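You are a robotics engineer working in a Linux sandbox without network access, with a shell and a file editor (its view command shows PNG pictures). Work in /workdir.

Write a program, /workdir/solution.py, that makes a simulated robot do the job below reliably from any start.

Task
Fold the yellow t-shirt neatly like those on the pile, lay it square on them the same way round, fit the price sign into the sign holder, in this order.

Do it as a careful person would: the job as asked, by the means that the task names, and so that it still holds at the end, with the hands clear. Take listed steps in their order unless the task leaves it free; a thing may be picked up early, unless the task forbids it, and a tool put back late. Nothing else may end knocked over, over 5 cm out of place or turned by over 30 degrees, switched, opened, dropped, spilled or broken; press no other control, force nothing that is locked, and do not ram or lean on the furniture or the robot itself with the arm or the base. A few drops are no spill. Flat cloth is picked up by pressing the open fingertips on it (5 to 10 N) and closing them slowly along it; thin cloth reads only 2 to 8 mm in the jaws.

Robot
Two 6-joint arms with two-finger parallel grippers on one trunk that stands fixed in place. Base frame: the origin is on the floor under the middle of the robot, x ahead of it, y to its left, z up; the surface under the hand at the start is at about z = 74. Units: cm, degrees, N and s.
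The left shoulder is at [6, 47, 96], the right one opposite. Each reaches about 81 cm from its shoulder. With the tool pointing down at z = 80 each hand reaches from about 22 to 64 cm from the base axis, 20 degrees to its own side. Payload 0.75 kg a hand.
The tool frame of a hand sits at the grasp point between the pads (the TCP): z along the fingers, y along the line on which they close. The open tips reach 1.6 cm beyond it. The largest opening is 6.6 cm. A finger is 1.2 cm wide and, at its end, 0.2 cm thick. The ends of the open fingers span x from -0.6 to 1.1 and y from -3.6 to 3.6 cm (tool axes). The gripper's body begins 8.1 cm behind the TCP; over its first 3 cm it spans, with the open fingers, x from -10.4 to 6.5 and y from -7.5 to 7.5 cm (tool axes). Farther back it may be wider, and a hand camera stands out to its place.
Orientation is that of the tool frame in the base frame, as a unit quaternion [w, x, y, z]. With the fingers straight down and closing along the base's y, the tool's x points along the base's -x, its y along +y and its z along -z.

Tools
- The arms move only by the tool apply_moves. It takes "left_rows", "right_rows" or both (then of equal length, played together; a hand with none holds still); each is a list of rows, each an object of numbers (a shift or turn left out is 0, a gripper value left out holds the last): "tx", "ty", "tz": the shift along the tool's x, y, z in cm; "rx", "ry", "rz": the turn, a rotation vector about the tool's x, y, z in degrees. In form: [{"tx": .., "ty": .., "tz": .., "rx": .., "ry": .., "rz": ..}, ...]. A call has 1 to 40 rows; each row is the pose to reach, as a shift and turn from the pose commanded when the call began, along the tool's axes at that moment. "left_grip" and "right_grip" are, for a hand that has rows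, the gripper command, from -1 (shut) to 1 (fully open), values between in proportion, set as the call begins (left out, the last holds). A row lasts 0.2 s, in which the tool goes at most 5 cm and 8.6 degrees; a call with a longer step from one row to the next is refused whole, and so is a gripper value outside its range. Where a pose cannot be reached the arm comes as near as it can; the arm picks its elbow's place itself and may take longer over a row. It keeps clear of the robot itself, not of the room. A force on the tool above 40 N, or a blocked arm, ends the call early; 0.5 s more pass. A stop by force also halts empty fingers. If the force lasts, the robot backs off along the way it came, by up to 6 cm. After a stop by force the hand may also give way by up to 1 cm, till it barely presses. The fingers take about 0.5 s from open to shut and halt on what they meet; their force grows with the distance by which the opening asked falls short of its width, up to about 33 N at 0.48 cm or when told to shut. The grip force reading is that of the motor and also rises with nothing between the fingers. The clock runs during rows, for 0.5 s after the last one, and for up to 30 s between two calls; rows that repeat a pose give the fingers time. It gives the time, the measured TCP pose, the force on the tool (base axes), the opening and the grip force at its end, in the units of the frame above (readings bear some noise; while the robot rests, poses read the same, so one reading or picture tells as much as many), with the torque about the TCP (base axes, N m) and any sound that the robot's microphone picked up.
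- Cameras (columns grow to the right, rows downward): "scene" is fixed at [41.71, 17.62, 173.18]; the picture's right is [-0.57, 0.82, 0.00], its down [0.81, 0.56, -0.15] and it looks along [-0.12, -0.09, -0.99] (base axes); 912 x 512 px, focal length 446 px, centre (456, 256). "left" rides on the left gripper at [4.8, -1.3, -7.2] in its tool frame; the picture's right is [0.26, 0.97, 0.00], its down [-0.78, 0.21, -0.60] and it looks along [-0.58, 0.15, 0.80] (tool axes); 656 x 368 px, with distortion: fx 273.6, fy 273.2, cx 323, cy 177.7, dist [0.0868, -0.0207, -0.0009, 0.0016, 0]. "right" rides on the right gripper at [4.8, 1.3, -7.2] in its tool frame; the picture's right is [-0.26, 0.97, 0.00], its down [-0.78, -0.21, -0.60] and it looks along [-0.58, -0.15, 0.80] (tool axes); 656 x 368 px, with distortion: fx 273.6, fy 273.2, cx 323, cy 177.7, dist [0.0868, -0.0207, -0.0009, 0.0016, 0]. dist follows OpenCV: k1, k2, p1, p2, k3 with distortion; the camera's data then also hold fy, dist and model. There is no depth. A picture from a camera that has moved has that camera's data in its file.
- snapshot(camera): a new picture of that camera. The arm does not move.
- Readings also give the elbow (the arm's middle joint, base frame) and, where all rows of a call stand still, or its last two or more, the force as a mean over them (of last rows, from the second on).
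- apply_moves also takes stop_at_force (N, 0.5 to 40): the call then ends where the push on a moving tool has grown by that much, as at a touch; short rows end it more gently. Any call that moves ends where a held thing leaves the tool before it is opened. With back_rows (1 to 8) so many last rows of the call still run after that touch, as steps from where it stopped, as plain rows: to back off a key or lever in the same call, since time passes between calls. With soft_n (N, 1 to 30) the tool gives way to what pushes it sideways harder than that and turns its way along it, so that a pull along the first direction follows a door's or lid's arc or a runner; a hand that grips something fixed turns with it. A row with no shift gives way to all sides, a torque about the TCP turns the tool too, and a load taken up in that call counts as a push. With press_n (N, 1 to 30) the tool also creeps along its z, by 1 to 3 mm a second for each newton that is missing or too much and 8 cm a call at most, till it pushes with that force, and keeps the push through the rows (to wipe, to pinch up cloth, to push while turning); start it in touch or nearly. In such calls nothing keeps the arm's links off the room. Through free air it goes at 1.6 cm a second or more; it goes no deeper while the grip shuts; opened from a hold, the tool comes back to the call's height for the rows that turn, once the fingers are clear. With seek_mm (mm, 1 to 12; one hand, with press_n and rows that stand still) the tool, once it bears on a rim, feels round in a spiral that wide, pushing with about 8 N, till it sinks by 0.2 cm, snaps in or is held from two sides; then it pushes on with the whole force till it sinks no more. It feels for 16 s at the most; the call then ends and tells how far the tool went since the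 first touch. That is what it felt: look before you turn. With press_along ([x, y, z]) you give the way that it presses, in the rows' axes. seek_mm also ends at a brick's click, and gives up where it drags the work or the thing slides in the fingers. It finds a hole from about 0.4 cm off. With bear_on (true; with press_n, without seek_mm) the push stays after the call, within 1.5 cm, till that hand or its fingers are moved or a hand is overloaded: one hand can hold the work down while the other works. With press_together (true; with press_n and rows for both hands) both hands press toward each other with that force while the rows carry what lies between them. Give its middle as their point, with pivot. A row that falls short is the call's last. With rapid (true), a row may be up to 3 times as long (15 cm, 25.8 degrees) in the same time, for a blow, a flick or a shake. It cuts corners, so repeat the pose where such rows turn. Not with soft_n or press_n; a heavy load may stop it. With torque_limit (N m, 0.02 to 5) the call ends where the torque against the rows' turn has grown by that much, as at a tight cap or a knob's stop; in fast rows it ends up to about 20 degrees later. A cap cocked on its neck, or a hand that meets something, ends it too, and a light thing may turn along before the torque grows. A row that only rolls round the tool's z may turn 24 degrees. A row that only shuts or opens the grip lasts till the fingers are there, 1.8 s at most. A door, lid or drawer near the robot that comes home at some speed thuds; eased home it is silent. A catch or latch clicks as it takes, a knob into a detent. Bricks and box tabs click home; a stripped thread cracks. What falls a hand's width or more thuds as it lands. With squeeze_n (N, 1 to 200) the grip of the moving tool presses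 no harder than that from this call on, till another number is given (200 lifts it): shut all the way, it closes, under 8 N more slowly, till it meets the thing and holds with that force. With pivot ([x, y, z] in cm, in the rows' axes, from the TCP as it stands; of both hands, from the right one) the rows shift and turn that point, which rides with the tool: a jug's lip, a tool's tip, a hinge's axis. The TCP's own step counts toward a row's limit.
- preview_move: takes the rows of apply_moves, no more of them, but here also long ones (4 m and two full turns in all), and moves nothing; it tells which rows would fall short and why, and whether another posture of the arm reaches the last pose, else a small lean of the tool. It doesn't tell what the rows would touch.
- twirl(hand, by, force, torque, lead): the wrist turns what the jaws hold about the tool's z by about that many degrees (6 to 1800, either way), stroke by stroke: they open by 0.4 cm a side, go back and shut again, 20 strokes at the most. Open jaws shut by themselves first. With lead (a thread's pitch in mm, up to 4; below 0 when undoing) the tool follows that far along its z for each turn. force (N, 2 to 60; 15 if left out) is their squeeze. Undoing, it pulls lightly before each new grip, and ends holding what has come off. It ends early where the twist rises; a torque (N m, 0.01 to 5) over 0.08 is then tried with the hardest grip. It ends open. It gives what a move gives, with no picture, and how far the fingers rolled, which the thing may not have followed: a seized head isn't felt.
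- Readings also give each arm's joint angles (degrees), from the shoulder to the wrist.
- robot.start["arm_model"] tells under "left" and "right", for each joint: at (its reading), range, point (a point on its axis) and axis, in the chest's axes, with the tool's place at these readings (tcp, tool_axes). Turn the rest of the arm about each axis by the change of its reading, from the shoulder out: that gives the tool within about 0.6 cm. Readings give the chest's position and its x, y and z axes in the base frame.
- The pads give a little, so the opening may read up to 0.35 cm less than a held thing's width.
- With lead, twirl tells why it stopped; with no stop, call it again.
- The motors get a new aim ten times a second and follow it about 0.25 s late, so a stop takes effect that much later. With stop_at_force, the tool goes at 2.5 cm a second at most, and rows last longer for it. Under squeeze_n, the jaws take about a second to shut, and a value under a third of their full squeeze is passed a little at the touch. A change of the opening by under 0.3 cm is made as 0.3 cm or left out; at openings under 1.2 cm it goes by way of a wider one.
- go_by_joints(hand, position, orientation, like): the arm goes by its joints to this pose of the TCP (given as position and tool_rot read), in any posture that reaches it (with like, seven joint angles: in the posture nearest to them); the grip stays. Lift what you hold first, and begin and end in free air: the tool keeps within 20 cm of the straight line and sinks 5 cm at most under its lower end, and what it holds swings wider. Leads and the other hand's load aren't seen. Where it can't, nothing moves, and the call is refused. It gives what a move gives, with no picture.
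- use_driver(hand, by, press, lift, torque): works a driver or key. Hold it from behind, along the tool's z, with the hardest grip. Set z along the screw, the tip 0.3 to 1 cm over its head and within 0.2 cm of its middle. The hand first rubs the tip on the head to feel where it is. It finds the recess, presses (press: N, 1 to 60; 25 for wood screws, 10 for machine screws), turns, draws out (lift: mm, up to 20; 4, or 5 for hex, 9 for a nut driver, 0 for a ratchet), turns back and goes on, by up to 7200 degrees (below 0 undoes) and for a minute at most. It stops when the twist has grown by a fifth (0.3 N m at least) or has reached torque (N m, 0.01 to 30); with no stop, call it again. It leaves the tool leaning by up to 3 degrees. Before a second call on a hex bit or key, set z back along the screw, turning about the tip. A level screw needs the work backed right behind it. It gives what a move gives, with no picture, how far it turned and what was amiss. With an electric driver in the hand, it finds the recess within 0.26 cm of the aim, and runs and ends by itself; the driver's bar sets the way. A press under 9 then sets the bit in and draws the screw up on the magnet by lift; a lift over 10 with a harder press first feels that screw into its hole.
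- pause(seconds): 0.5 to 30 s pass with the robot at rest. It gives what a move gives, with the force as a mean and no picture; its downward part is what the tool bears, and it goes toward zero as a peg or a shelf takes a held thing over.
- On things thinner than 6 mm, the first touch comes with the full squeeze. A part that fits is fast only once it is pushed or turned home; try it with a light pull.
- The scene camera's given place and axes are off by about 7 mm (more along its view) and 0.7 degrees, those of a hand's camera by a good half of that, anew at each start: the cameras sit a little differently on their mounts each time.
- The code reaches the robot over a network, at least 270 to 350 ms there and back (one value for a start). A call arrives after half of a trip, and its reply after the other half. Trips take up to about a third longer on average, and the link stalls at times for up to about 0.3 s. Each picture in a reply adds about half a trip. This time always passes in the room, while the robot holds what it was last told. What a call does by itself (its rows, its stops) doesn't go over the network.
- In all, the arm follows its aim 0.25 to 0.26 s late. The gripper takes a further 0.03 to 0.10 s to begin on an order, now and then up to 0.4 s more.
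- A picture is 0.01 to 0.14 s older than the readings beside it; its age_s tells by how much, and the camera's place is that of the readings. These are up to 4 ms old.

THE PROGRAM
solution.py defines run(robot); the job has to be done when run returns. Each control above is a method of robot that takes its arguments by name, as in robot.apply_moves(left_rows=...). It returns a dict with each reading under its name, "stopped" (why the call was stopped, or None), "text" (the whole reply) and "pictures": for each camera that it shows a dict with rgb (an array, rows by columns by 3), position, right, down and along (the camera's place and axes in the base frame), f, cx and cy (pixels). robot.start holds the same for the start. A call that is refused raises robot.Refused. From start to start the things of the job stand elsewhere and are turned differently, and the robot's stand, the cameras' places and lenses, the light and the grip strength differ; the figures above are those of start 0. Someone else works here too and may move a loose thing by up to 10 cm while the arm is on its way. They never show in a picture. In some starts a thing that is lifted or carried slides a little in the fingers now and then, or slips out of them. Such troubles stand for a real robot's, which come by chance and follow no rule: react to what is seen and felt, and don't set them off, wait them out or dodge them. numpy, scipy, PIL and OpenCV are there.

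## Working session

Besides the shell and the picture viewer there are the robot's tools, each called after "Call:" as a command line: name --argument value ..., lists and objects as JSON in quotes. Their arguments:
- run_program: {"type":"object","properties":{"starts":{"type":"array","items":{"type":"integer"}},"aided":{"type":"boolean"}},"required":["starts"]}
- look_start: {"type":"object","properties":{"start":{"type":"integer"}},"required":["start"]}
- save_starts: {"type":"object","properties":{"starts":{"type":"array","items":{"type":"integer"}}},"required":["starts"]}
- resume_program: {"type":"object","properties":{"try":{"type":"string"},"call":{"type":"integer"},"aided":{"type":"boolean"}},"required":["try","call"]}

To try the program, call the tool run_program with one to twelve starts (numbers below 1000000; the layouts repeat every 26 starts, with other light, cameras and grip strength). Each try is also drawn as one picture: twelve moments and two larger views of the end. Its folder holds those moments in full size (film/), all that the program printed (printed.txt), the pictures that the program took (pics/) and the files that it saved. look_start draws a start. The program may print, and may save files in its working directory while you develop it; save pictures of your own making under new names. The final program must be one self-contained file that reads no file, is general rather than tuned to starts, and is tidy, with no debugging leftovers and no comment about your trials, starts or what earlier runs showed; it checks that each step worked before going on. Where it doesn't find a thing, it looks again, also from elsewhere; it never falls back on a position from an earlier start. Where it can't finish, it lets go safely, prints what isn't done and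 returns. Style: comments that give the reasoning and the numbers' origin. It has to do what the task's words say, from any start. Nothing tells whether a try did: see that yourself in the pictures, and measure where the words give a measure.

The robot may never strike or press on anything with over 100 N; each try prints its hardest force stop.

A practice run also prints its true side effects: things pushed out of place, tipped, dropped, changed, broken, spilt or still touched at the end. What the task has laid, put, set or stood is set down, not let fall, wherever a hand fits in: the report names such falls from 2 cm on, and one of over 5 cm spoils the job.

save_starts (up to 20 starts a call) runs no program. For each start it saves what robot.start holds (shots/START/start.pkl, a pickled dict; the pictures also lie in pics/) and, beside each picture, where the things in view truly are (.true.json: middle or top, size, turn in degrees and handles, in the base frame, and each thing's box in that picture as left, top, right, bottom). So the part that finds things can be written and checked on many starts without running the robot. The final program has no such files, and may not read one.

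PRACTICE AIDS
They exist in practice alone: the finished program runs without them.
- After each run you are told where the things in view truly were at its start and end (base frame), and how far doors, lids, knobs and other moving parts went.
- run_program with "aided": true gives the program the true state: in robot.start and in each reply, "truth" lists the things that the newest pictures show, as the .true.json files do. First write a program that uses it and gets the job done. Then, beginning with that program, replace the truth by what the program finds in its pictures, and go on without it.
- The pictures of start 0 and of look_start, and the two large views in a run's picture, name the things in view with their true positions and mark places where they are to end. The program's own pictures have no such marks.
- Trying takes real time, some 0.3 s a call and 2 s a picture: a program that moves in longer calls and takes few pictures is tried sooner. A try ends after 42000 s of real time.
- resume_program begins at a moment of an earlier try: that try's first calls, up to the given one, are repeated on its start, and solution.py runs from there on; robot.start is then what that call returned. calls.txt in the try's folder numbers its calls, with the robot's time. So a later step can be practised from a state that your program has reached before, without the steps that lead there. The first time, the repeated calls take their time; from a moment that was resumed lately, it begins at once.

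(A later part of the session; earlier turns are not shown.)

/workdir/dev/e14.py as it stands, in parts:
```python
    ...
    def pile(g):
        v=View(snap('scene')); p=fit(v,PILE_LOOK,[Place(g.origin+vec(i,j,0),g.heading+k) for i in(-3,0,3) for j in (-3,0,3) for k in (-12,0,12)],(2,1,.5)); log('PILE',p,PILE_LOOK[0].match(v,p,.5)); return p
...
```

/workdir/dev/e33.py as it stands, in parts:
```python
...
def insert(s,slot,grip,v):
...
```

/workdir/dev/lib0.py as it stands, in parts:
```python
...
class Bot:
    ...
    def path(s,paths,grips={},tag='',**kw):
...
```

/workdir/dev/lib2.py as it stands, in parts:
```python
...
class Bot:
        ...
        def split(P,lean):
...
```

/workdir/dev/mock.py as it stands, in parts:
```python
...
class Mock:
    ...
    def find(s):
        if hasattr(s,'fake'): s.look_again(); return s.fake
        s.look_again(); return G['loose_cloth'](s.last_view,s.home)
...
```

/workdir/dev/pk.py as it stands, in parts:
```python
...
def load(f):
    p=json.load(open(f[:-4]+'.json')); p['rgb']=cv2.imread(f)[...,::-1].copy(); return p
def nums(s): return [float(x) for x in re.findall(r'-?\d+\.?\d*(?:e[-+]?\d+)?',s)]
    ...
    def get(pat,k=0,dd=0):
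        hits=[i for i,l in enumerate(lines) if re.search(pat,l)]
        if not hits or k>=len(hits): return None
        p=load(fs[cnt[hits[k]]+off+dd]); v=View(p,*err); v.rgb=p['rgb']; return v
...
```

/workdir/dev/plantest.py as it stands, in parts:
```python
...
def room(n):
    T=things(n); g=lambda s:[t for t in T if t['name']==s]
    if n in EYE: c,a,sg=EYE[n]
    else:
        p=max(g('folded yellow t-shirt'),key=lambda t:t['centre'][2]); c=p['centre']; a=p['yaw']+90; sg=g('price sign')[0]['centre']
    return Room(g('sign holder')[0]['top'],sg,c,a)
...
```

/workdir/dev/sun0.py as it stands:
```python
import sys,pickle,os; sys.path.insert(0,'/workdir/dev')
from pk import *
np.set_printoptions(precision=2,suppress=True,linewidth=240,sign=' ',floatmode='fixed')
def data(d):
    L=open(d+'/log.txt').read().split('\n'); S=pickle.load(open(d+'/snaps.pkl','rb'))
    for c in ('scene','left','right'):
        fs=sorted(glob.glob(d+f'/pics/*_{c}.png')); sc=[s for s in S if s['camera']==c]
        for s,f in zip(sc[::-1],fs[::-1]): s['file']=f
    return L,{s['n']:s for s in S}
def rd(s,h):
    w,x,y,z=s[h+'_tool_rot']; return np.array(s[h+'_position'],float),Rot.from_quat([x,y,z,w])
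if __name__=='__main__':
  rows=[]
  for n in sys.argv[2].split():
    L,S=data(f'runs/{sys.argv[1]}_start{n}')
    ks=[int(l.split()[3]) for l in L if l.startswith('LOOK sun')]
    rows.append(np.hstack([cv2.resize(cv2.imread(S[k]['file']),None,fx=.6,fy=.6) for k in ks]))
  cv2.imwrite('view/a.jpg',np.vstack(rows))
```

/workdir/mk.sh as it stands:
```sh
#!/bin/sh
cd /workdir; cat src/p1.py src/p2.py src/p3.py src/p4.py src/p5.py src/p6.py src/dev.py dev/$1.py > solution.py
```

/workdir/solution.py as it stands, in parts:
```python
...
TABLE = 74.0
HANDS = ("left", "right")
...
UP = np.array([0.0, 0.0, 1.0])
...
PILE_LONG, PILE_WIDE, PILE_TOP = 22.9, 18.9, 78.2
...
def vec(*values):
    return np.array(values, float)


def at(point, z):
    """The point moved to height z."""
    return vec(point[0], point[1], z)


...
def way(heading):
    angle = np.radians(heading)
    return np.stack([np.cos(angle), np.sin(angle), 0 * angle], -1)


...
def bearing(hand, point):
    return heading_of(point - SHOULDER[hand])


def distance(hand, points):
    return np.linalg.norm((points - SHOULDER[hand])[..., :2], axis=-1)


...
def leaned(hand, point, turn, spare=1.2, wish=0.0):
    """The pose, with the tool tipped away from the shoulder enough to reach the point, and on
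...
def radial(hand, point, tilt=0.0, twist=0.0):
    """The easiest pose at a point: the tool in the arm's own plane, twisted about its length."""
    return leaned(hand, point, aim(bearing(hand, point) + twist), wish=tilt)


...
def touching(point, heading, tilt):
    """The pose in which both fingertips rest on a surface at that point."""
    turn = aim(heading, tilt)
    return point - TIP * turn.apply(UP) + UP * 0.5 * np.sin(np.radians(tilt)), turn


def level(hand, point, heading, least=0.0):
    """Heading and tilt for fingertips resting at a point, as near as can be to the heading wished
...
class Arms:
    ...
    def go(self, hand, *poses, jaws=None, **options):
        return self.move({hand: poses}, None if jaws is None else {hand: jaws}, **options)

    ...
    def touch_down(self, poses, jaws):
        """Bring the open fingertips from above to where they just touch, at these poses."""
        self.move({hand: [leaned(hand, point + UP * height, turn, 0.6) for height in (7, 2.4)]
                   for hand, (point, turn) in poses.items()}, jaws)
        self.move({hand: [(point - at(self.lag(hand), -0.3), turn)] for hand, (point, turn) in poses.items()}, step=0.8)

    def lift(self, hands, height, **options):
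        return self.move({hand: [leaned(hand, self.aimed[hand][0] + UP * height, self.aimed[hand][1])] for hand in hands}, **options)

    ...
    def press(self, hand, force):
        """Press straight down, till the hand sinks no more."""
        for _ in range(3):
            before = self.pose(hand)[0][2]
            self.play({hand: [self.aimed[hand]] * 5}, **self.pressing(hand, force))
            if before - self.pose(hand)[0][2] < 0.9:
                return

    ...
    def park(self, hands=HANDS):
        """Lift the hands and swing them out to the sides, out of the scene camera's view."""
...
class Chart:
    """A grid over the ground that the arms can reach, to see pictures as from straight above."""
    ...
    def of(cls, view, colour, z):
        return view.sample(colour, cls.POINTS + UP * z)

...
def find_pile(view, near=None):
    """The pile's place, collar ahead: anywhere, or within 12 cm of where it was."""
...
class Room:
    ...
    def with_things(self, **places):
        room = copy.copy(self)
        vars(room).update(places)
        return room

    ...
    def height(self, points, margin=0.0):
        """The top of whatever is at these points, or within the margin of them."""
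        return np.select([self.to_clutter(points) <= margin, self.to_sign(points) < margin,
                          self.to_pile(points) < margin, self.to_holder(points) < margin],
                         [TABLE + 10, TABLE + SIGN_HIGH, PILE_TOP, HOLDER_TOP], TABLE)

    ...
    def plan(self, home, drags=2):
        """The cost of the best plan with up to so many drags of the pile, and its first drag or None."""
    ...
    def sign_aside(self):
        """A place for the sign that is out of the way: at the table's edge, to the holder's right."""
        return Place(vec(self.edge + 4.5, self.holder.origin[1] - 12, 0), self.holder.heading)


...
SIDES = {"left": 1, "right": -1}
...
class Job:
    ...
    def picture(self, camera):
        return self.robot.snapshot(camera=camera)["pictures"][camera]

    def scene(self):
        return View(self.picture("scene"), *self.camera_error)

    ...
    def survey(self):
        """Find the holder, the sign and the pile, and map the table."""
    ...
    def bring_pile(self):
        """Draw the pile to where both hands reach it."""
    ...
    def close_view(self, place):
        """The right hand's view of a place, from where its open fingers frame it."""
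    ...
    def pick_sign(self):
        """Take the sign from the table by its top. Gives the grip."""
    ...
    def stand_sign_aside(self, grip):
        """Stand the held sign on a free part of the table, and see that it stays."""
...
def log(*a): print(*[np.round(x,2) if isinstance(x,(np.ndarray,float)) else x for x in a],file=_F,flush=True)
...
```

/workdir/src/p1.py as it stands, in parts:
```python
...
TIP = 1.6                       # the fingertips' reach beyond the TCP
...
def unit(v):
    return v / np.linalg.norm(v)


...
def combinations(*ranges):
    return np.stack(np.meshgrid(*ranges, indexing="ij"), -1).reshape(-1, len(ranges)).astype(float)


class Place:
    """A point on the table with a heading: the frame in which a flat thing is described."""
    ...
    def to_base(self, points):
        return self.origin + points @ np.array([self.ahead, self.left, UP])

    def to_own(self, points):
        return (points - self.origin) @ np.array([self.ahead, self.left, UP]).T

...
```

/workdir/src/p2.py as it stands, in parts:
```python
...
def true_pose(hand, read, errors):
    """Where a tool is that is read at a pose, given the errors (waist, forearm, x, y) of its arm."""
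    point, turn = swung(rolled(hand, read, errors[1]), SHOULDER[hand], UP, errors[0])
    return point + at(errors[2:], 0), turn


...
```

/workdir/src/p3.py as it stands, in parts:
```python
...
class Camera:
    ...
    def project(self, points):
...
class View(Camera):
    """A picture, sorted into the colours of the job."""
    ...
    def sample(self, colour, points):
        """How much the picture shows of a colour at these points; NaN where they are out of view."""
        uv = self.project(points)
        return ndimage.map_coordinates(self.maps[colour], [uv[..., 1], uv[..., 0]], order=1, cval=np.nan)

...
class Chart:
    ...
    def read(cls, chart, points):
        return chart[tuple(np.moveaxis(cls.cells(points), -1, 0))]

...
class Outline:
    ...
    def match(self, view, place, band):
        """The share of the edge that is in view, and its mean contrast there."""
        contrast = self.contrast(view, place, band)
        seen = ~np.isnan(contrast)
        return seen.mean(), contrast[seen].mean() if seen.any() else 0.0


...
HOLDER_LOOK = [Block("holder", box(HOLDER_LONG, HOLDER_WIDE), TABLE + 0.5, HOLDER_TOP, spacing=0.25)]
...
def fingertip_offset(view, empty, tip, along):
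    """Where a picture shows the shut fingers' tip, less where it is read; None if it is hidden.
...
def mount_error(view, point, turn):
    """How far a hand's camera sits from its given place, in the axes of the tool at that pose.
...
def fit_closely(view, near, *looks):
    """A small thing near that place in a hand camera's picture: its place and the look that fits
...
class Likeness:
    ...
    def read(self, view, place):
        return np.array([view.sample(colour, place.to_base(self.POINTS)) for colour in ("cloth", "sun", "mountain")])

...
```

```bash
cd /workdir && cat > dev/e37.py <<'E'

Job.inspect=lambda s:None
Job.peek=lambda s:None
REC=[]
def rec(j,tag,hand,**k):
    L=j.arms.reply; REC.append(dict(tag=tag,hand=hand,n=_N[0],pos=L[hand+'_position'],rot=L[hand+'_tool_rot'],q=L[hand+'_joint angles'],F=L[hand+'_ft_force'],**k)); pickle.dump(REC,open('rec.pkl','wb'))
def touch(j,hand,spot,tag,least,highs=()):
    a=j.arms; ht=level(hand,spot,bearing(hand,spot),least); pose=touching(spot+0.3*UP,*ht)
    a.touch_down({hand:pose},{hand:6.6 if highs else 1.0}); a.press(hand,4); rec(j,'touch1 '+tag,hand,tilt=ht[1]); a.press(hand,4); rec(j,'touch '+tag,hand,tilt=ht[1])
    for z in highs:
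        a.go(hand,leaned(hand,pose[0]+UP*z,pose[1],0.6),step=2,hold=2); j.picture(hand); rec(j,'look '+tag,hand,tilt=ht[1],high=z)
    if not highs: a.lift([hand],12)
    return ht,pose
def bare(j,hand,wish):
    ok=ndimage.distance_transform_edt(np.nan_to_num(Chart.of(j.last_view,'table',TABLE))>0.5)*Chart.STEP>4.5
    cl=ndimage.distance_transform_edt(~ndimage.binary_opening(np.nan_to_num(Chart.of(j.last_view,'cloth',TABLE))>0.5,iterations=4))*Chart.STEP>8
    P=Chart.POINTS[ok&cl]; P=P[(j.room.height(P,8)==TABLE)&(j.room.height(P-10*way(bearing(hand,P)),6)==TABLE)&(distance(hand,P)>30)]
    return at(P[np.linalg.norm(P-wish,axis=1).argmin()],TABLE) if len(P) else None
def main(robot):
    j=Job(robot); j.survey(); room=j.room; a=j.arms
    j.close_view(room.holder); rec(j,'look holder','right',tilt=0,high=0)
    a.park()
    cost,_=room.plan(j.home)
    if room.with_things(sign=room.sign_aside()).plan(j.home)[0] < cost - (4 if cost < 20 else 0.5):
        j.stand_sign_aside(j.pick_sign())
    try: j.bring_pile()
    except Trouble as e: log('TROUBLE',e)
    room.pile=j.find('pile',lambda v:find_pile(v,room.pile)); log('PILEAT',_N[0],room.pile.origin,room.pile.heading)
    sun=room.pile(-1,-2.35,PILE_TOP)
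    for hand in HANDS:
        b=bare(j,hand,vec(room.edge+6,22,0) if hand=='left' else room.holder.origin+vec(-2,12,0))
        a.go(hand,radial(hand,at(sun-15*way(bearing(hand,sun)),93)),jaws=6.6,hold=2); j.picture(hand); log('MOUNTPIC',hand,_N[0])
        ht,pose=touch(j,hand,sun,'sun',0,(4,10))
        if ht[1]<35: ht,pose=touch(j,hand,sun,'sun',45,(4,10))
        for tw,z in ((75,12),(155,12),(155,4)):
            a.go(hand,leaned(hand,pose[0]+UP*z,pose[1]*Rot.from_euler('z',-SIDES[hand]*tw,degrees=True),0.6),step=2,hold=2)
        j.picture(hand); rec(j,'look rolled',hand,tilt=ht[1],high=4)
        for tw,z in ((155,14),(75,14),(0,14)):
            a.go(hand,leaned(hand,pose[0]+UP*z,pose[1]*Rot.from_euler('z',-SIDES[hand]*tw,degrees=True),0.6))
        if b is not None:
            a.go(hand,radial(hand,at(b,93))); touch(j,hand,b,'table',0)
            if distance(hand,b)>38: touch(j,hand,b,'table',40)
        a.park()
    j.scene()
E
./mk.sh e37; python3 dev/lint.py solution.py; rm -f /tmp/mock/log.txt; python3 dev/mock.py 19; tail -3 /tmp/mock/log.txt | cut -c1-200
```

```text
unused top {'_run'} unused methods set()
run unused set() undefined {'traceback'}
cheat unused {'cloth'} undefined set()
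keep unused {'s'} undefined set()
longest 316 lines 2087
19 ok 141.1 []
[90 park t=141.1 w=5] r [ 36.  -24.2  96. ] e[0. 0. 0.] F[-1  0  0] o1.0 g0 q[68  0 98 60] 
[91 park t=141.1 w=5] r [ 32. -62. 110.] e[0. 0. 0.] F[-1  0  0] o1.0 g0 q[68  0 98 60] 
  snap 92 scene ('own', [[52.3, 16.2, 74.2], [59.3, 17.6, 74.2], [64.7, 6.5, 74.1], [55.3, 24.9, 74.1]], [68.1, 14.2, 74.5], 84.4) ([57.4, -16.0], 7.0) ([57.5, -15.3], 4.0)
```

Call:
run_program --starts '[235,233,302,305,212,242,304,244,210,246,231,213]' --aided true

```text
start 235: the program ran to its end; ended at 254 s after 142 calls; force stops 0; side effects: none; picture: runs/052_start235/film.png
truly, at the start (base frame, cm): yellow t-shirt middle [54.6, 22.5, 77.2], its own corners (two of the hem, then the upper outer ends) [[46.5, 24.6, 74.2], [53.6, 23.4, 74.2], [54.7, 11.1, 74.1], [52.5, 31.6, 74.1]], the middle of its top edge [60.6, 17.0, 74.5], 19% lying open; price sign middle [40.5, -13.0, 76.5], turned -100.0 degrees; sign holder top [38.5, -4.0, 74.6], turned -90.0 degrees; folded yellow t-shirt middle [57.2, -1.8, 77.1], turned -76.0 degrees; folded yellow t-shirt middle [57.1, -0.9, 75.0], turned -78.0 degrees; lacquer tin middle [46.0, -31.0, 77.1], turned 0.0 degrees; lacquer tin middle [47.0, -41.0, 77.1], turned 0.0 degrees
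truly, at the end (base frame, cm): yellow t-shirt middle [54.6, 22.5, 77.2], its own corners (two of the hem, then the upper outer ends) [[46.5, 24.6, 74.2], [53.6, 23.4, 74.2], [54.7, 11.1, 74.1], [52.5, 31.6, 74.1]], the middle of its top edge [60.6, 17.0, 74.5], 19% lying open; price sign middle [34.6, -15.8, 76.5], turned -87.0 degrees; sign holder top [38.5, -4.0, 74.6], turned -90.0 degrees; lacquer tin middle [45.5, -51.0, 77.1], turned 0.0 degrees; lacquer tin middle [47.0, -41.0, 77.1], turned 0.0 degrees

start 233: the program ran to its end; ended at 360 s after 179 calls; force stops 0; side effects: fair pile was pushed out of place; picture: runs/052_start233/film.png
truly, at the start (base frame, cm): yellow t-shirt middle [57.1, 24.5, 77.2], its own corners (two of the hem, then the upper outer ends) [[48.9, 25.7, 74.2], [56.0, 25.3, 74.2], [58.5, 13.2, 74.1], [54.0, 33.3, 74.1]], the middle of its top edge [63.7, 19.8, 74.5], 19% lying open; price sign middle [46.6, -17.8, 76.5], turned -70.0 degrees; sign holder top [43.5, -4.0, 74.6], turned -90.0 degrees; folded yellow t-shirt middle [64.4, -1.7, 77.1], turned -67.0 degrees; lacquer tin middle [51.0, -31.0, 77.1], turned 0.0 degrees; folded yellow t-shirt middle [64.1, -1.5, 75.0], turned -70.0 degrees
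truly, at the end (base frame, cm): yellow t-shirt middle [57.1, 24.5, 77.2], its own corners (two of the hem, then the upper outer ends) [[48.9, 25.7, 74.2], [56.0, 25.3, 74.2], [58.5, 13.2, 74.1], [54.0, 33.3, 74.1]], the middle of its top edge [63.7, 19.8, 74.5], 19% lying open; price sign middle [40.1, -15.1, 76.5], turned -88.0 degrees; sign holder top [43.5, -4.0, 74.6], turned -90.0 degrees; lacquer tin middle [50.5, -51.0, 77.1], turned 0.0 degrees; striped napkin middle [55.9, 66.3, 76.5], its own corners [[48.1, 67.8, 74.1], [52.1, 60.0, 74.2], [51.5, 57.2, 74.1], [66.1, 70.6, 75.0]], 19% lying open; lacquer tin middle [52.0, -41.0, 77.1], turned 0.0 degrees

start 302: the program ran to its end; ended at 195 s after 101 calls; force stops 0; side effects: none; picture: runs/052_start302/film.png
truly, at the start (base frame, cm): yellow t-shirt middle [57.1, 33.7, 77.2], its own corners (two of the hem, then the upper outer ends) [[49.6, 30.0, 74.2], [55.8, 33.7, 74.2], [64.6, 25.2, 74.1], [49.5, 39.1, 74.1]], the middle of its top edge [65.2, 33.5, 74.5], 19% lying open; price sign middle [32.4, -7.5, 76.5], turned -120.0 degrees; sign holder top [33.5, 1.0, 74.6], turned -90.0 degrees; folded yellow t-shirt middle [56.0, -2.8, 77.1], turned -91.0 degrees; lacquer tin middle [41.0, -26.0, 77.1], turned 0.0 degrees; folded yellow t-shirt middle [55.9, -2.7, 75.0], turned -94.0 degrees; lacquer tin middle [42.0, -36.0, 77.1], turned 0.0 degrees; striped napkin middle [45.9, 71.3, 76.5], its own corners [[38.1, 72.8, 74.1], [42.1, 65.0, 74.2], [41.5, 62.2, 74.1], [56.1, 75.6, 75.0]], 19% lying open
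truly, at the end (base frame, cm): yellow t-shirt middle [57.1, 33.7, 77.2], its own corners (two of the hem, then the upper outer ends) [[49.6, 30.0, 74.2], [55.8, 33.7, 74.2], [64.6, 25.2, 74.1], [49.5, 39.1, 74.1]], the middle of its top edge [65.2, 33.5, 74.5], 19% lying open; price sign middle [32.4, -7.5, 76.5], turned -120.0 degrees; sign holder top [33.5, 1.0, 74.6], turned -90.0 degrees; lacquer tin middle [40.5, -46.0, 77.1], turned 0.0 degrees; striped napkin middle [45.9, 71.3, 76.5], its own corners [[38.1, 72.8, 74.1], [42.1, 65.0, 74.2], [41.5, 62.2, 74.1], [56.1, 75.6, 75.0]], 19% lying open; lacquer tin middle [42.0, -36.0, 77.1], turned 0.0 degrees

start 305: the program ran to its end; ended at 211 s after 112 calls; force stops 0; side effects: fair pile was pushed out of place; picture: runs/052_start305/film.png
truly, at the start (base frame, cm): yellow t-shirt middle [60.5, 17.1, 77.2], its own corners (two of the hem, then the upper outer ends) [[52.3, 16.2, 74.2], [59.3, 17.6, 74.2], [64.7, 6.5, 74.1], [55.3, 24.9, 74.1]], the middle of its top edge [68.1, 14.2, 74.5], 19% lying open; price sign middle [34.6, -15.6, 76.5], turned -66.0 degrees; sign holder top [38.5, -14.0, 74.6], turned -90.0 degrees; folded yellow t-shirt middle [57.4, -16.0, 77.1], turned -83.0 degrees; folded yellow t-shirt middle [57.5, -15.3, 75.0], turned -86.0 degrees; lacquer tin middle [46.0, -41.0, 77.1], turned 0.0 degrees
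truly, at the end (base frame, cm): yellow t-shirt middle [60.5, 17.1, 77.2], its own corners (two of the hem, then the upper outer ends) [[52.3, 16.2, 74.2], [59.3, 17.6, 74.2], [64.7, 6.5, 74.1], [55.3, 24.9, 74.1]], the middle of its top edge [68.1, 14.2, 74.5], 19% lying open; price sign middle [34.6, -15.6, 76.5], turned -66.0 degrees; sign holder top [38.5, -14.0, 74.6], turned -90.0 degrees; lacquer tin middle [45.5, -61.0, 77.1], turned 0.0 degrees; lacquer tin middle [47.0, -51.0, 77.1], turned 0.0 degrees; striped napkin middle [50.9, 56.3, 76.5], its own corners [[43.1, 57.8, 74.1], [47.0, 50.0, 74.2], [46.5, 47.2, 74.1], [61.1, 60.6, 75.0]], 19% lying open; lacquer tin middle [46.0, -41.0, 77.1], turned 0.0 degrees

start 212: the program ran to its end; ended at 325 s after 152 calls; force stops 0; side effects: fair pile was pushed out of place; picture: runs/052_start212/film.png
truly, at the start (base frame, cm): yellow t-shirt middle [59.2, 42.2, 77.2], its own corners (two of the hem, then the upper outer ends) [[51.2, 40.0, 74.2], [57.9, 42.4, 74.2], [64.9, 32.3, 74.1], [52.9, 49.0, 74.1]], the middle of its top edge [67.2, 40.4, 74.5], 19% lying open; price sign middle [39.5, -7.9, 76.5], turned -74.0 degrees; sign holder top [38.5, 6.0, 74.6], turned -90.0 degrees; lacquer tin middle [46.0, -21.0, 77.1], turned 0.0 degrees; lacquer tin middle [47.0, -31.0, 77.1], turned 0.0 degrees; folded yellow t-shirt middle [66.2, 11.4, 77.1], turned -86.0 degrees; folded yellow t-shirt middle [66.3, 12.0, 75.0], turned -89.0 degrees
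truly, at the end (base frame, cm): yellow t-shirt middle [59.2, 42.2, 77.2], its own corners (two of the hem, then the upper outer ends) [[51.2, 40.0, 74.2], [57.9, 42.4, 74.2], [64.9, 32.3, 74.1], [52.9, 49.0, 74.1]], the middle of its top edge [67.2, 40.4, 74.5], 19% lying open; price sign middle [34.3, -5.0, 76.5], turned -91.0 degrees; sign holder top [38.5, 6.0, 74.6], turned -90.0 degrees; lacquer tin middle [45.5, -41.0, 77.1], turned 0.0 degrees

start 242: the program ran to its end; ended at 194 s after 99 calls; force stops 0; side effects: fair pile was pushed out of place; picture: runs/052_start242/film.png
truly, at the start (base frame, cm): yellow t-shirt middle [55.2, 25.8, 77.2], its own corners (two of the hem, then the upper outer ends) [[47.1, 23.6, 74.2], [53.9, 26.1, 74.2], [60.9, 15.9, 74.1], [48.8, 32.7, 74.1]], the middle of its top edge [63.1, 24.0, 74.5], 19% lying open; price sign middle [31.2, -22.5, 76.5], turned -103.0 degrees; sign holder top [33.5, -14.0, 74.6], turned -90.0 degrees; folded yellow t-shirt middle [50.3, -16.3, 77.1], turned -74.0 degrees; folded yellow t-shirt middle [50.1, -15.5, 75.0], turned -77.0 degrees; lacquer tin middle [41.0, -41.0, 77.1], turned 0.0 degrees
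truly, at the end (base frame, cm): yellow t-shirt middle [55.2, 25.8, 77.2], its own corners (two of the hem, then the upper outer ends) [[47.1, 23.6, 74.2], [53.9, 26.1, 74.2], [60.9, 15.9, 74.1], [48.8, 32.7, 74.1]], the middle of its top edge [63.1, 24.0, 74.5], 19% lying open; price sign middle [31.2, -22.5, 76.5], turned -103.0 degrees; sign holder top [33.5, -14.0, 74.6], turned -90.0 degrees; lacquer tin middle [40.5, -61.0, 77.1], turned 0.0 degrees; lacquer tin middle [42.0, -51.0, 77.1], turned 0.0 degrees; striped napkin middle [45.9, 56.3, 76.5], its own corners [[38.0, 57.8, 74.1], [42.0, 50.0, 74.2], [41.5, 47.3, 74.1], [56.0, 60.6, 75.0]], 19% lying open; lacquer tin middle [41.0, -41.0, 77.1], turned 0.0 degrees

start 304: the program ran to its end; ended at 276 s after 141 calls; force stops 0; side effects: fair pile was pushed out of place; picture: runs/052_start304/film.png
truly, at the start (base frame, cm): yellow t-shirt middle [56.0, 39.6, 77.2], its own corners (two of the hem, then the upper outer ends) [[47.8, 38.0, 74.2], [54.7, 40.0, 74.2], [61.0, 29.4, 74.1], [50.0, 46.9, 74.1]], the middle of its top edge [63.8, 37.3, 74.5], 19% lying open; price sign middle [50.3, -12.3, 76.5], turned -67.0 degrees; sign holder top [43.5, 1.0, 74.6], turned -90.0 degrees; lacquer tin middle [51.0, -26.0, 77.1], turned 0.0 degrees
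truly, at the end (base frame, cm): yellow t-shirt middle [56.0, 39.6, 77.2], its own corners (two of the hem, then the upper outer ends) [[47.8, 38.0, 74.2], [54.7, 40.0, 74.2], [61.0, 29.4, 74.1], [50.0, 46.9, 74.1]], the middle of its top edge [63.8, 37.3, 74.5], 19% lying open; price sign middle [40.1, -10.6, 76.5], turned -85.0 degrees; sign holder top [43.5, 1.0, 74.6], turned -90.0 degrees; lacquer tin middle [50.5, -46.0, 77.1], turned 0.0 degrees; striped napkin middle [55.9, 71.3, 76.5], its own corners [[48.1, 72.8, 74.1], [52.1, 65.0, 74.2], [51.5, 62.2, 74.1], [66.1, 75.6, 75.0]], 19% lying open

start 244: the program ran to its end; ended at 181 s after 97 calls; force stops 0; side effects: none; picture: runs/052_start244/film.png
truly, at the start (base frame, cm): yellow t-shirt middle [62.5, 32.0, 77.2], its own corners (two of the hem, then the upper outer ends) [[54.5, 29.6, 74.2], [61.1, 32.2, 74.2], [68.5, 22.3, 74.1], [55.9, 38.7, 74.1]], the middle of its top edge [70.5, 30.5, 74.5], 19% lying open; price sign middle [38.0, -10.9, 76.5], turned -93.0 degrees; sign holder top [38.5, -4.0, 74.6], turned -90.0 degrees; folded yellow t-shirt middle [55.5, -2.1, 77.1], turned -68.0 degrees; folded yellow t-shirt middle [55.2, -1.8, 75.0], turned -70.0 degrees; lacquer tin middle [46.0, -31.0, 77.1], turned 0.0 degrees; lacquer tin middle [47.0, -41.0, 77.1], turned 0.0 degrees; striped napkin middle [50.9, 66.3, 76.5], its own corners [[43.0, 67.8, 74.1], [47.0, 60.0, 74.2], [46.5, 57.3, 74.1], [61.0, 70.6, 75.0]], 19% lying open
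truly, at the end (base frame, cm): yellow t-shirt middle [62.5, 32.0, 77.2], its own corners (two of the hem, then the upper outer ends) [[54.5, 29.6, 74.2], [61.1, 32.2, 74.2], [68.5, 22.3, 74.1], [55.9, 38.7, 74.1]], the middle of its top edge [70.5, 30.5, 74.5], 19% lying open; price sign middle [38.0, -10.9, 76.5], turned -93.0 degrees; sign holder top [38.5, -4.0, 74.6], turned -90.0 degrees; lacquer tin middle [45.5, -51.0, 77.1], turned 0.0 degrees; striped napkin middle [50.9, 66.3, 76.5], its own corners [[43.0, 67.8, 74.1], [47.0, 60.0, 74.2], [46.5, 57.3, 74.1], [61.0, 70.6, 75.0]], 19% lying open; lacquer tin middle [47.0, -41.0, 77.1], turned 0.0 degrees

start 210: the program ran to its end; ended at 198 s after 104 calls; force stops 0; side effects: fair pile was pushed out of place; picture: runs/052_start210/film.png
truly, at the start (base frame, cm): yellow t-shirt middle [53.9, 14.6, 77.2], its own corners (two of the hem, then the upper outer ends) [[45.9, 12.1, 74.2], [52.5, 14.8, 74.2], [60.0, 5.0, 74.1], [47.2, 21.2, 74.1]], the middle of its top edge [61.9, 13.2, 74.5], 19% lying open; price sign middle [37.7, -30.6, 76.5], turned -76.0 degrees; sign holder top [33.5, -19.0, 74.6], turned -90.0 degrees; folded yellow t-shirt middle [55.6, -19.7, 77.1], turned -88.0 degrees; folded yellow t-shirt middle [55.5, -19.4, 75.0], turned -91.0 degrees; lacquer tin middle [41.0, -46.0, 77.1], turned 0.0 degrees
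truly, at the end (base frame, cm): yellow t-shirt middle [53.9, 14.6, 77.2], its own corners (two of the hem, then the upper outer ends) [[45.9, 12.1, 74.2], [52.5, 14.8, 74.2], [60.0, 5.0, 74.1], [47.2, 21.2, 74.1]], the middle of its top edge [61.9, 13.2, 74.5], 19% lying open; price sign middle [37.7, -30.6, 76.5], turned -76.0 degrees; sign holder top [33.5, -19.0, 74.6], turned -90.0 degrees; lacquer tin middle [40.5, -66.0, 77.1], turned 0.0 degrees; lacquer tin middle [42.0, -56.0, 77.1], turned 0.0 degrees; lacquer tin middle [41.0, -46.0, 77.1], turned 0.0 degrees

start 246: the program ran to its end; ended at 188 s after 100 calls; force stops 0; side effects: fair pile was pushed out of place; picture: runs/052_start246/film.png
truly, at the start (base frame, cm): yellow t-shirt middle [57.2, 28.2, 77.2], its own corners (two of the hem, then the upper outer ends) [[49.0, 27.2, 74.2], [56.0, 28.6, 74.2], [61.5, 17.6, 74.1], [51.9, 35.9, 74.1]], the middle of its top edge [64.8, 25.3, 74.5], 19% lying open; price sign middle [41.8, -19.0, 76.5], turned -71.0 degrees; sign holder top [33.5, -9.0, 74.6], turned -90.0 degrees; folded yellow t-shirt middle [62.5, -2.7, 77.1], turned -68.0 degrees; folded yellow t-shirt middle [62.2, -2.5, 75.0], turned -70.0 degrees; lacquer tin middle [41.0, -36.0, 77.1], turned 0.0 degrees
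truly, at the end (base frame, cm): yellow t-shirt middle [57.2, 28.2, 77.2], its own corners (two of the hem, then the upper outer ends) [[49.0, 27.2, 74.2], [56.0, 28.6, 74.2], [61.5, 17.6, 74.1], [51.9, 35.9, 74.1]], the middle of its top edge [64.8, 25.3, 74.5], 19% lying open; price sign middle [41.8, -19.0, 76.5], turned -71.0 degrees; sign holder top [33.5, -9.0, 74.6], turned -90.0 degrees; lacquer tin middle [40.5, -56.0, 77.1], turned 0.0 degrees; lacquer tin middle [42.0, -46.0, 77.1], turned 0.0 degrees; lacquer tin middle [41.0, -36.0, 77.1], turned 0.0 degrees

start 231: the program ran to its end; ended at 270 s after 141 calls; force stops 0; side effects: fair pile was pushed out of place; picture: runs/052_start231/film.png
truly, at the start (base frame, cm): yellow t-shirt middle [57.9, 29.6, 77.2], its own corners (two of the hem, then the upper outer ends) [[49.6, 29.2, 74.2], [56.7, 30.2, 74.2], [61.4, 18.8, 74.1], [53.1, 37.7, 74.1]], the middle of its top edge [65.3, 26.2, 74.5], 19% lying open; price sign middle [46.4, -18.3, 76.5], turned -68.0 degrees; sign holder top [43.5, -9.0, 74.6], turned -90.0 degrees; lacquer tin middle [51.0, -36.0, 77.1], turned 0.0 degrees; folded yellow t-shirt middle [65.8, -10.1, 77.1], turned -83.0 degrees; folded yellow t-shirt middle [65.9, -9.3, 75.0], turned -86.0 degrees
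truly, at the end (base frame, cm): yellow t-shirt middle [57.9, 29.6, 77.2], its own corners (two of the hem, then the upper outer ends) [[49.6, 29.2, 74.2], [56.7, 30.2, 74.2], [61.4, 18.8, 74.1], [53.1, 37.7, 74.1]], the middle of its top edge [65.3, 26.2, 74.5], 19% lying open; price sign middle [39.6, -21.1, 76.5], turned -90.0 degrees; sign holder top [43.5, -9.0, 74.6], turned -90.0 degrees; lacquer tin middle [50.5, -56.0, 77.1], turned 0.0 degrees; striped napkin middle [55.9, 61.3, 76.5], its own corners [[48.0, 62.8, 74.1], [52.0, 55.0, 74.2], [51.5, 52.3, 74.1], [66.0, 65.6, 75.0]], 19% lying open; lacquer tin middle [52.0, -46.0, 77.1], turned 0.0 degrees

start 213: the program ran to its end; ended at 261 s after 140 calls; force stops 0; side effects: fair pile was pushed out of place; picture: runs/052_start213/film.png
truly, at the start (base frame, cm): yellow t-shirt middle [53.8, 39.3, 77.2], its own corners (two of the hem, then the upper outer ends) [[46.8, 34.7, 74.2], [52.4, 39.1, 74.2], [62.2, 31.6, 74.1], [45.6, 43.8, 74.1]], the middle of its top edge [61.9, 40.0, 74.5], 19% lying open; price sign middle [45.1, -11.0, 76.5], turned -122.0 degrees; sign holder top [38.5, 1.0, 74.6], turned -90.0 degrees; lacquer tin middle [46.0, -26.0, 77.1], turned 0.0 degrees; folded yellow t-shirt middle [58.0, 4.3, 77.1], turned -89.0 degrees; folded yellow t-shirt middle [57.8, 4.6, 75.0], turned -92.0 degrees; lacquer tin middle [47.0, -36.0, 77.1], turned 0.0 degrees
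truly, at the end (base frame, cm): yellow t-shirt middle [53.8, 39.3, 77.2], its own corners (two of the hem, then the upper outer ends) [[46.8, 34.7, 74.2], [52.4, 39.1, 74.2], [62.2, 31.6, 74.1], [45.6, 43.8, 74.1]], the middle of its top edge [61.9, 40.0, 74.5], 19% lying open; price sign middle [34.6, -9.3, 76.5], turned -96.0 degrees; sign holder top [38.5, 1.0, 74.6], turned -90.0 degrees; lacquer tin middle [45.5, -46.0, 77.1], turned 0.0 degrees; striped napkin middle [50.9, 71.3, 76.5], its own corners [[43.0, 72.8, 74.1], [47.0, 65.0, 74.2], [46.5, 62.3, 74.1], [61.0, 75.6, 75.0]], 19% lying open; lacquer tin middle [47.0, -36.0, 77.1], turned 0.0 degrees
```

```bash
cd /workdir; cat > dev/sun2.py <<'E'
import sys; sys.path.insert(0,'/workdir/dev')
from sun0 import *
import warnings; warnings.simplefilter('ignore')
def redmap(p):
    rgb=cv2.GaussianBlur(p['rgb'].astype(np.float32),(0,0),0.7); r,g,b=np.moveaxis(np.log(rgb+4),-1,0); return r-g
def sun_at(v,p,near,z=77.5,R=4):
    v.maps['red']=redmap(p)*(v.maps['light']>-1.2)
    g=at(near,z)+combinations(np.arange(-R,R,.08),np.arange(-R,R,.08),[0]); r=np.nan_to_num(v.sample('red',g))
    lo,hi=np.median(r[r>0.05]),np.percentile(r,99.3); w=r>(lo+hi)/2
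    return g[w].mean(0),w.sum()*.0064
def hv(s,h,err,mount):
    p=load(s['file']); read=rd(s,h); true=true_pose(h,read,err); turn=true[1]*read[1].inv(); lens=np.array(p['position'])-read[0]
    return View(p,true[0]+turn.apply(lens)+true[1].apply(mount)-read[0]-lens,turn),p
if __name__=='__main__':
 D={}
 for d in sorted(glob.glob(f'runs/{sys.argv[1]}_start*'),key=lambda d:int(d.split('start')[1])%26):
    n=int(d.split('start')[1]); L,S=data(d); c=nums(next(l for l in L if l.startswith('CAL'))); err=(np.array(c[1:4]),Rot.from_rotvec(c[4:7],degrees=True)); E={'left':np.array(c[7:11]),'right':np.array(c[11:15])}
    ic=next(i for i,l in enumerate(L) if l.startswith('CAL')); ks=[int(l.split()[1]) for l in L[:ic] if re.match(r'  snap \d+ scene',l)]
    p0=load(S[ks[0]]['file']); empty=View(p0); sight=[]; bg=[]
    for j,k in enumerate(ks[1:]):
        s=S[k]; v=View(load(s['file']))
        for h in HANDS:
            point,turn=rd(s,h); tip=point+TIP*turn.apply(UP); o=fingertip_offset(v,empty,tip,turn.apply(UP))
            if o is not None:
                sight.append((h,(point,turn),v.project(tip+o),np.array(s[h+'_joint angles']),j))
                bg.append(np.nanmean(empty.sample('grey',Place(tip+o,bearing(h,tip)).to_base(combinations(np.arange(0,1.3,.15),np.arange(-1,1.1,.15),[tip[2]])))))
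    q=nums(next(l for l in L if l.startswith('PILEAT'))); P=Place(vec(q[1],q[2],0),q[4]); ps=load(S[int(q[0])]['file']); sv=View(ps,*err)
    ss,a=sun_at(sv,ps,P(-1,-2.35)); R=pickle.load(open(d+'/rec.pkl','rb'))
    sq=nums(next(l for l in L if l.startswith('SURVEY'))); H=Place(vec(sq[0],sq[1],0),sq[2]); HT=[s['truth']['sign holder'][0]['top'] for s in S.values() if 'sign holder' in s['truth']][0]
    T=[t for k,s in S.items() if k>q[0] for t in s['truth'].get('folded yellow t-shirt',[]) if t['centre'][2]>76]
    PT=Place(vec(*T[0]['centre']),T[0]['yaw']+90); M={}
    for l in L:
        if l.startswith('MOUNTPIC'): h,k=l.split()[1:]; M[h]=mount_error(View(load(S[int(k)]['file'])),*rd(S[int(k)],h))
    print('%2d'%(n%26),n,'scene sun own',PT.to_own(ss)[:2],'%.1f'%a,'moved',np.array(T[-1]['centre'])[:2]-T[0]['centre'][:2],'holder',(H.origin-HT)[:2])
    out={h:[] for h in HANDS}
    for r in R:
        h=r['hand']; w,x,y,z=r['rot']; read=r['read']=(np.array(r['pos']),Rot.from_quat([x,y,z,w])); true=true_pose(h,read,E[h])
        if r['tag'].startswith('touch '): 
            tip=true[0]+TIP*true[1].apply(UP); out[h].append('T%s%d %.2f'%(r['tag'][6],r['tilt'],tip[2]))
        if r['tag'].startswith('look'):
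            v,p=hv(S[r['n']],h,E[h],M[h])
            if 'holder' in r['tag']:
                f=fit_closely(v,H,HOLDER_LOOK)[0]; pt=at(f.origin,75.6); out[h].append('H%s'%((pt-HT)[:2]))
            else: pt,a2=sun_at(v,p,ss); r['area']=a2; out[h].append('%s%d/%d%s%.0f'%(r['tag'][5],r['tilt'],r['high'],Place(PT(-1.3,-2.1),bearing(h,ss)).to_own(pt)[:2],a2))
            r['lens']=true[1].inv().apply(v.position-true[0]); r['ray']=true[1].inv().apply(unit(pt-v.position))
    for h in HANDS: print('    ',h[0],'%.0f'%distance(h,ss),*out[h])
    p0.pop('rgb'); D[n]=dict(pic=p0,sight=sight,bg=bg,sunpx=sv.project(ss),hpx=sv.project(at(H.origin,75.6)),HT=at(HT,75.6),PT=(PT.origin,PT.heading),R=R,cal=c)
 pickle.dump(D,open(f'/tmp/sun{sys.argv[1]}.pkl','wb'))
E
python3 dev/sun2.py 052
```

```text
 1 235 scene sun own [-0.65 -2.31] 5.4 moved [-0.50 -0.10] holder [ 0.80 -0.20]
     l 73 Ts42 77.01 s42/4[-3.22  0.30]3 s42/10[ 0.74  4.57]2 r42/4[-1.14  0.38]5 Tt0 73.89 Tt40 73.52
     r 63 H[ 0.39 -0.39] Ts10 77.88 s10/4[-0.85 -0.32]6 s10/10[-0.72 -0.20]6 Ts47 78.41 s47/4[-1.06 -0.35]5 s47/10[ 3.48 -1.10]3 r47/4[-0.12 -0.15]6 Tt15 74.22 Tt47 74.58
 2 210 scene sun own [-1.37 -2.45] 6.0 moved [-0.60  0.00] holder [-0.20 -0.40]
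     l 75 Ts47 78.96 s47/4[-0.34 -0.33]7 s47/10[ 0.26 -0.43]5 r47/4[-0.21 -0.81]6 Tt0 74.15 Tt40 74.86
     r 61 H[-0.02  0.05] Ts5 77.87 s5/4[-0.57  0.19]6 s5/10[-0.51  0.18]6 Ts47 78.75 s47/4[-0.34  0.29]7 s47/10[ 2.22 -0.78]3 r47/4[-0.39  0.54]6 Tt0 74.18 Tt40 74.97
 4 212 scene sun own [-0.83 -1.40] 5.3 moved [-0.20  0.00] holder [ 0.40  0.70]
     l 75 Ts47 78.82 s47/4[-0.57  0.21]7 s47/10[-0.10  0.09]6 r47/4[-0.31 -0.11]6 Tt0 74.09 Tt40 74.66
     r 65 H[ 0.18 -0.33] Ts17 77.72 s17/4[-0.46  0.14]6 s17/10[-0.25  0.07]6 Ts47 78.31 s47/4[-0.88  0.27]5 s47/10[ 2.03 -3.41]3 r47/4[ 0.21  0.31]6 Tt45 74.27 Tt45 74.28
 5 213 scene sun own [-0.74 -2.37] 6.0 moved [-0.10  0.00] holder [ 0.50  0.00]
     l 76 Ts47 78.54 s47/4[-0.44  0.18]6 s47/10[ 0.94  0.39]1 r47/4[ 0.28  0.27]6 Tt0 74.02 Tt40 74.63
     r 60 H[-0.38 -1.61] Ts5 77.81 s5/4[-1.05 -0.46]6 s5/10[-1.15 -0.56]6 Ts47 78.01 s47/4[-2.26 -0.34]4 s47/10[ 2.86 -2.12]3 r47/4[-0.50 -0.57]6 Tt32 73.98 Tt40 73.97
 8 242 scene sun own [-0.83 -2.82] 5.5 moved [-0.50 -0.70] holder [ 0.50 -1.10]
     l 74 Ts45 77.81 s45/4[-1.86 -0.31]4 s45/10[ 0.26  0.35]1 r45/4[-0.22 -0.66]5 Tt0 73.89
     r 54 H[-0.17 -0.25] Ts0 77.96 s0/4[-1.13 -0.68]6 s0/10[-1.11 -0.51]6 Ts47 78.78 s47/4[-1.07 -0.91]6 s47/10[ 2.97 -1.24]2 r47/4[-0.81 -0.80]6 Tt0 74.44 Tt47 75.20
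10 244 scene sun own [-1.38 -2.26] 5.7 moved [-0.30 -0.40] holder [-0.30 -0.10]
     l 71 Ts35 78.56 s35/4[ 0.23  0.05]7 s35/10[ 0.42  0.18]6 r35/4[ 0.41 -0.08]6 Tt0 74.03 Tt40 74.90
     r 65 H[-0.22 -0.67] Ts17 78.04 s17/4[-1.14 -0.29]6 s17/10[-1.18 -0.37]6 Ts47 78.27 s47/4[-1.68 -0.17]5 s47/10[ 3.93 -0.07]2 r47/4[-0.91 -0.08]6 Tt10 74.29 Tt47 74.59
12 246 scene sun own [-0.97 -1.98] 5.7 moved [-0.30 -0.30] holder [ 0.30  0.30]
     l 75 Ts47 78.42 s47/4[-0.86  0.34]6 s47/10[-0.12  0.48]4 r47/4[-0.07  0.05]6 Tt0 74.07
     r 64 H[ 0.04 -0.59] Ts12 77.84 s12/4[-0.90 -0.31]6 s12/10[-0.91 -0.39]6 Ts47 78.18 s47/4[-1.49 -0.14]5 s47/10[ 2.65 -0.03]4 r47/4[-0.40 -0.06]6 Tt12 74.06 Tt47 74.34
16 302 scene sun own [-0.93 -1.92] 5.5 moved [ 0.20  0.00] holder [ 0.20  0.10]
     l 74 Ts47 78.85 s47/4[ 0.80 -0.18]9 s47/10[ 0.66 -0.37]7 r47/4[ 0.56 -0.45]7 Tt0 74.05
     r 64 H[-0.09 -0.12] Ts12 78.04 s12/4[-0.02 -0.35]6 s12/10[ 0.01 -0.35]6 Ts47 78.65 s47/4[ 0.13 -0.45]7 s47/10[ 1.41 -1.18]1 r47/4[ 0.14 -0.46]6 Tt45 74.87 Tt45 74.90
18 304 scene sun own [-0.87 -2.42] 5.8 moved [-0.50 -0.30] holder [ 0.40 -0.20]
     l 76 Ts47 78.44 s47/4[-1.23 -0.16]5 s47/10[ 0.82  0.15]1 r47/4[ 0.05 -0.21]6 Tt0 73.94 Tt40 74.33
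     r 65 H[ 0.18 -0.39] Ts17 78.05 s17/4[-0.80 -0.25]6 s17/10[-0.73 -0.05]6 Ts47 78.56 s47/4[-1.10 -0.25]6 s47/10[ 3.63 -0.37]3 r47/4[-0.53 -0.09]6 Tt32 74.42 Tt40 74.54
19 305 scene sun own [-1.84 -1.97] 5.9 moved [-0.30 -0.40] holder [-0.80  0.30]
     l 73 Ts45 78.87 s45/4[ 0.63 -0.27]8 s45/10[ 0.73 -0.41]6 r45/4[ 0.64 -0.55]7 Tt0 73.99 Tt40 75.07
     r 60 H[ 0.07  0.04] Ts2 77.86 s2/4[-0.42 -0.35]6 s2/10[-0.23 -0.37]6 Ts47 78.88 s47/4[-0.07 -0.24]7 s47/10[ 0.70 -0.58]1 r47/4[-0.44 -0.05]6 Tt10 74.39 Tt47 75.21
23 231 scene sun own [-0.81 -2.76] 6.1 moved [-0.40 -0.30] holder [ 0.40 -0.50]
     l 77 Ts47 79.03 s47/4[-4.06 -0.41]1 s47/10[ 1.84  3.32]2 r47/4[-0.44 -0.09]5 Tt0 73.98 Tt40 74.13
     r 63 H[ 0.16 -0.23] Ts12 77.83 s12/4[-0.61 -0.26]6 s12/10[-0.50 -0.18]6 Ts47 78.45 s47/4[-0.75 -0.40]6 s47/10[ 2.84 -0.92]3 r47/4[-0.39 -0.43]6 Tt25 74.10 Tt40 74.37
25 233 scene sun own [-0.64 -2.26] 5.8 moved [-0.30 -0.10] holder [ 0.60  0.00]
     l 78 Ts47 80.69 s47/4[-2.02  0.55]3 s47/10[ 4.91  0.75]1 r47/4[-0.41  0.74]5 Tt0 74.10 Tt40 74.17
     r 65 H[ 0.16 -0.90] Ts17 77.83 s17/4[-0.97 -0.21]5 s17/10[-0.95 -0.14]6 Ts47 77.97 s47/4[-2.02  0.01]4 s47/10[ 2.96 -1.14]5 r47/4[-0.27  0.28]6 Tt20 74.01 Tt40 74.09
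```

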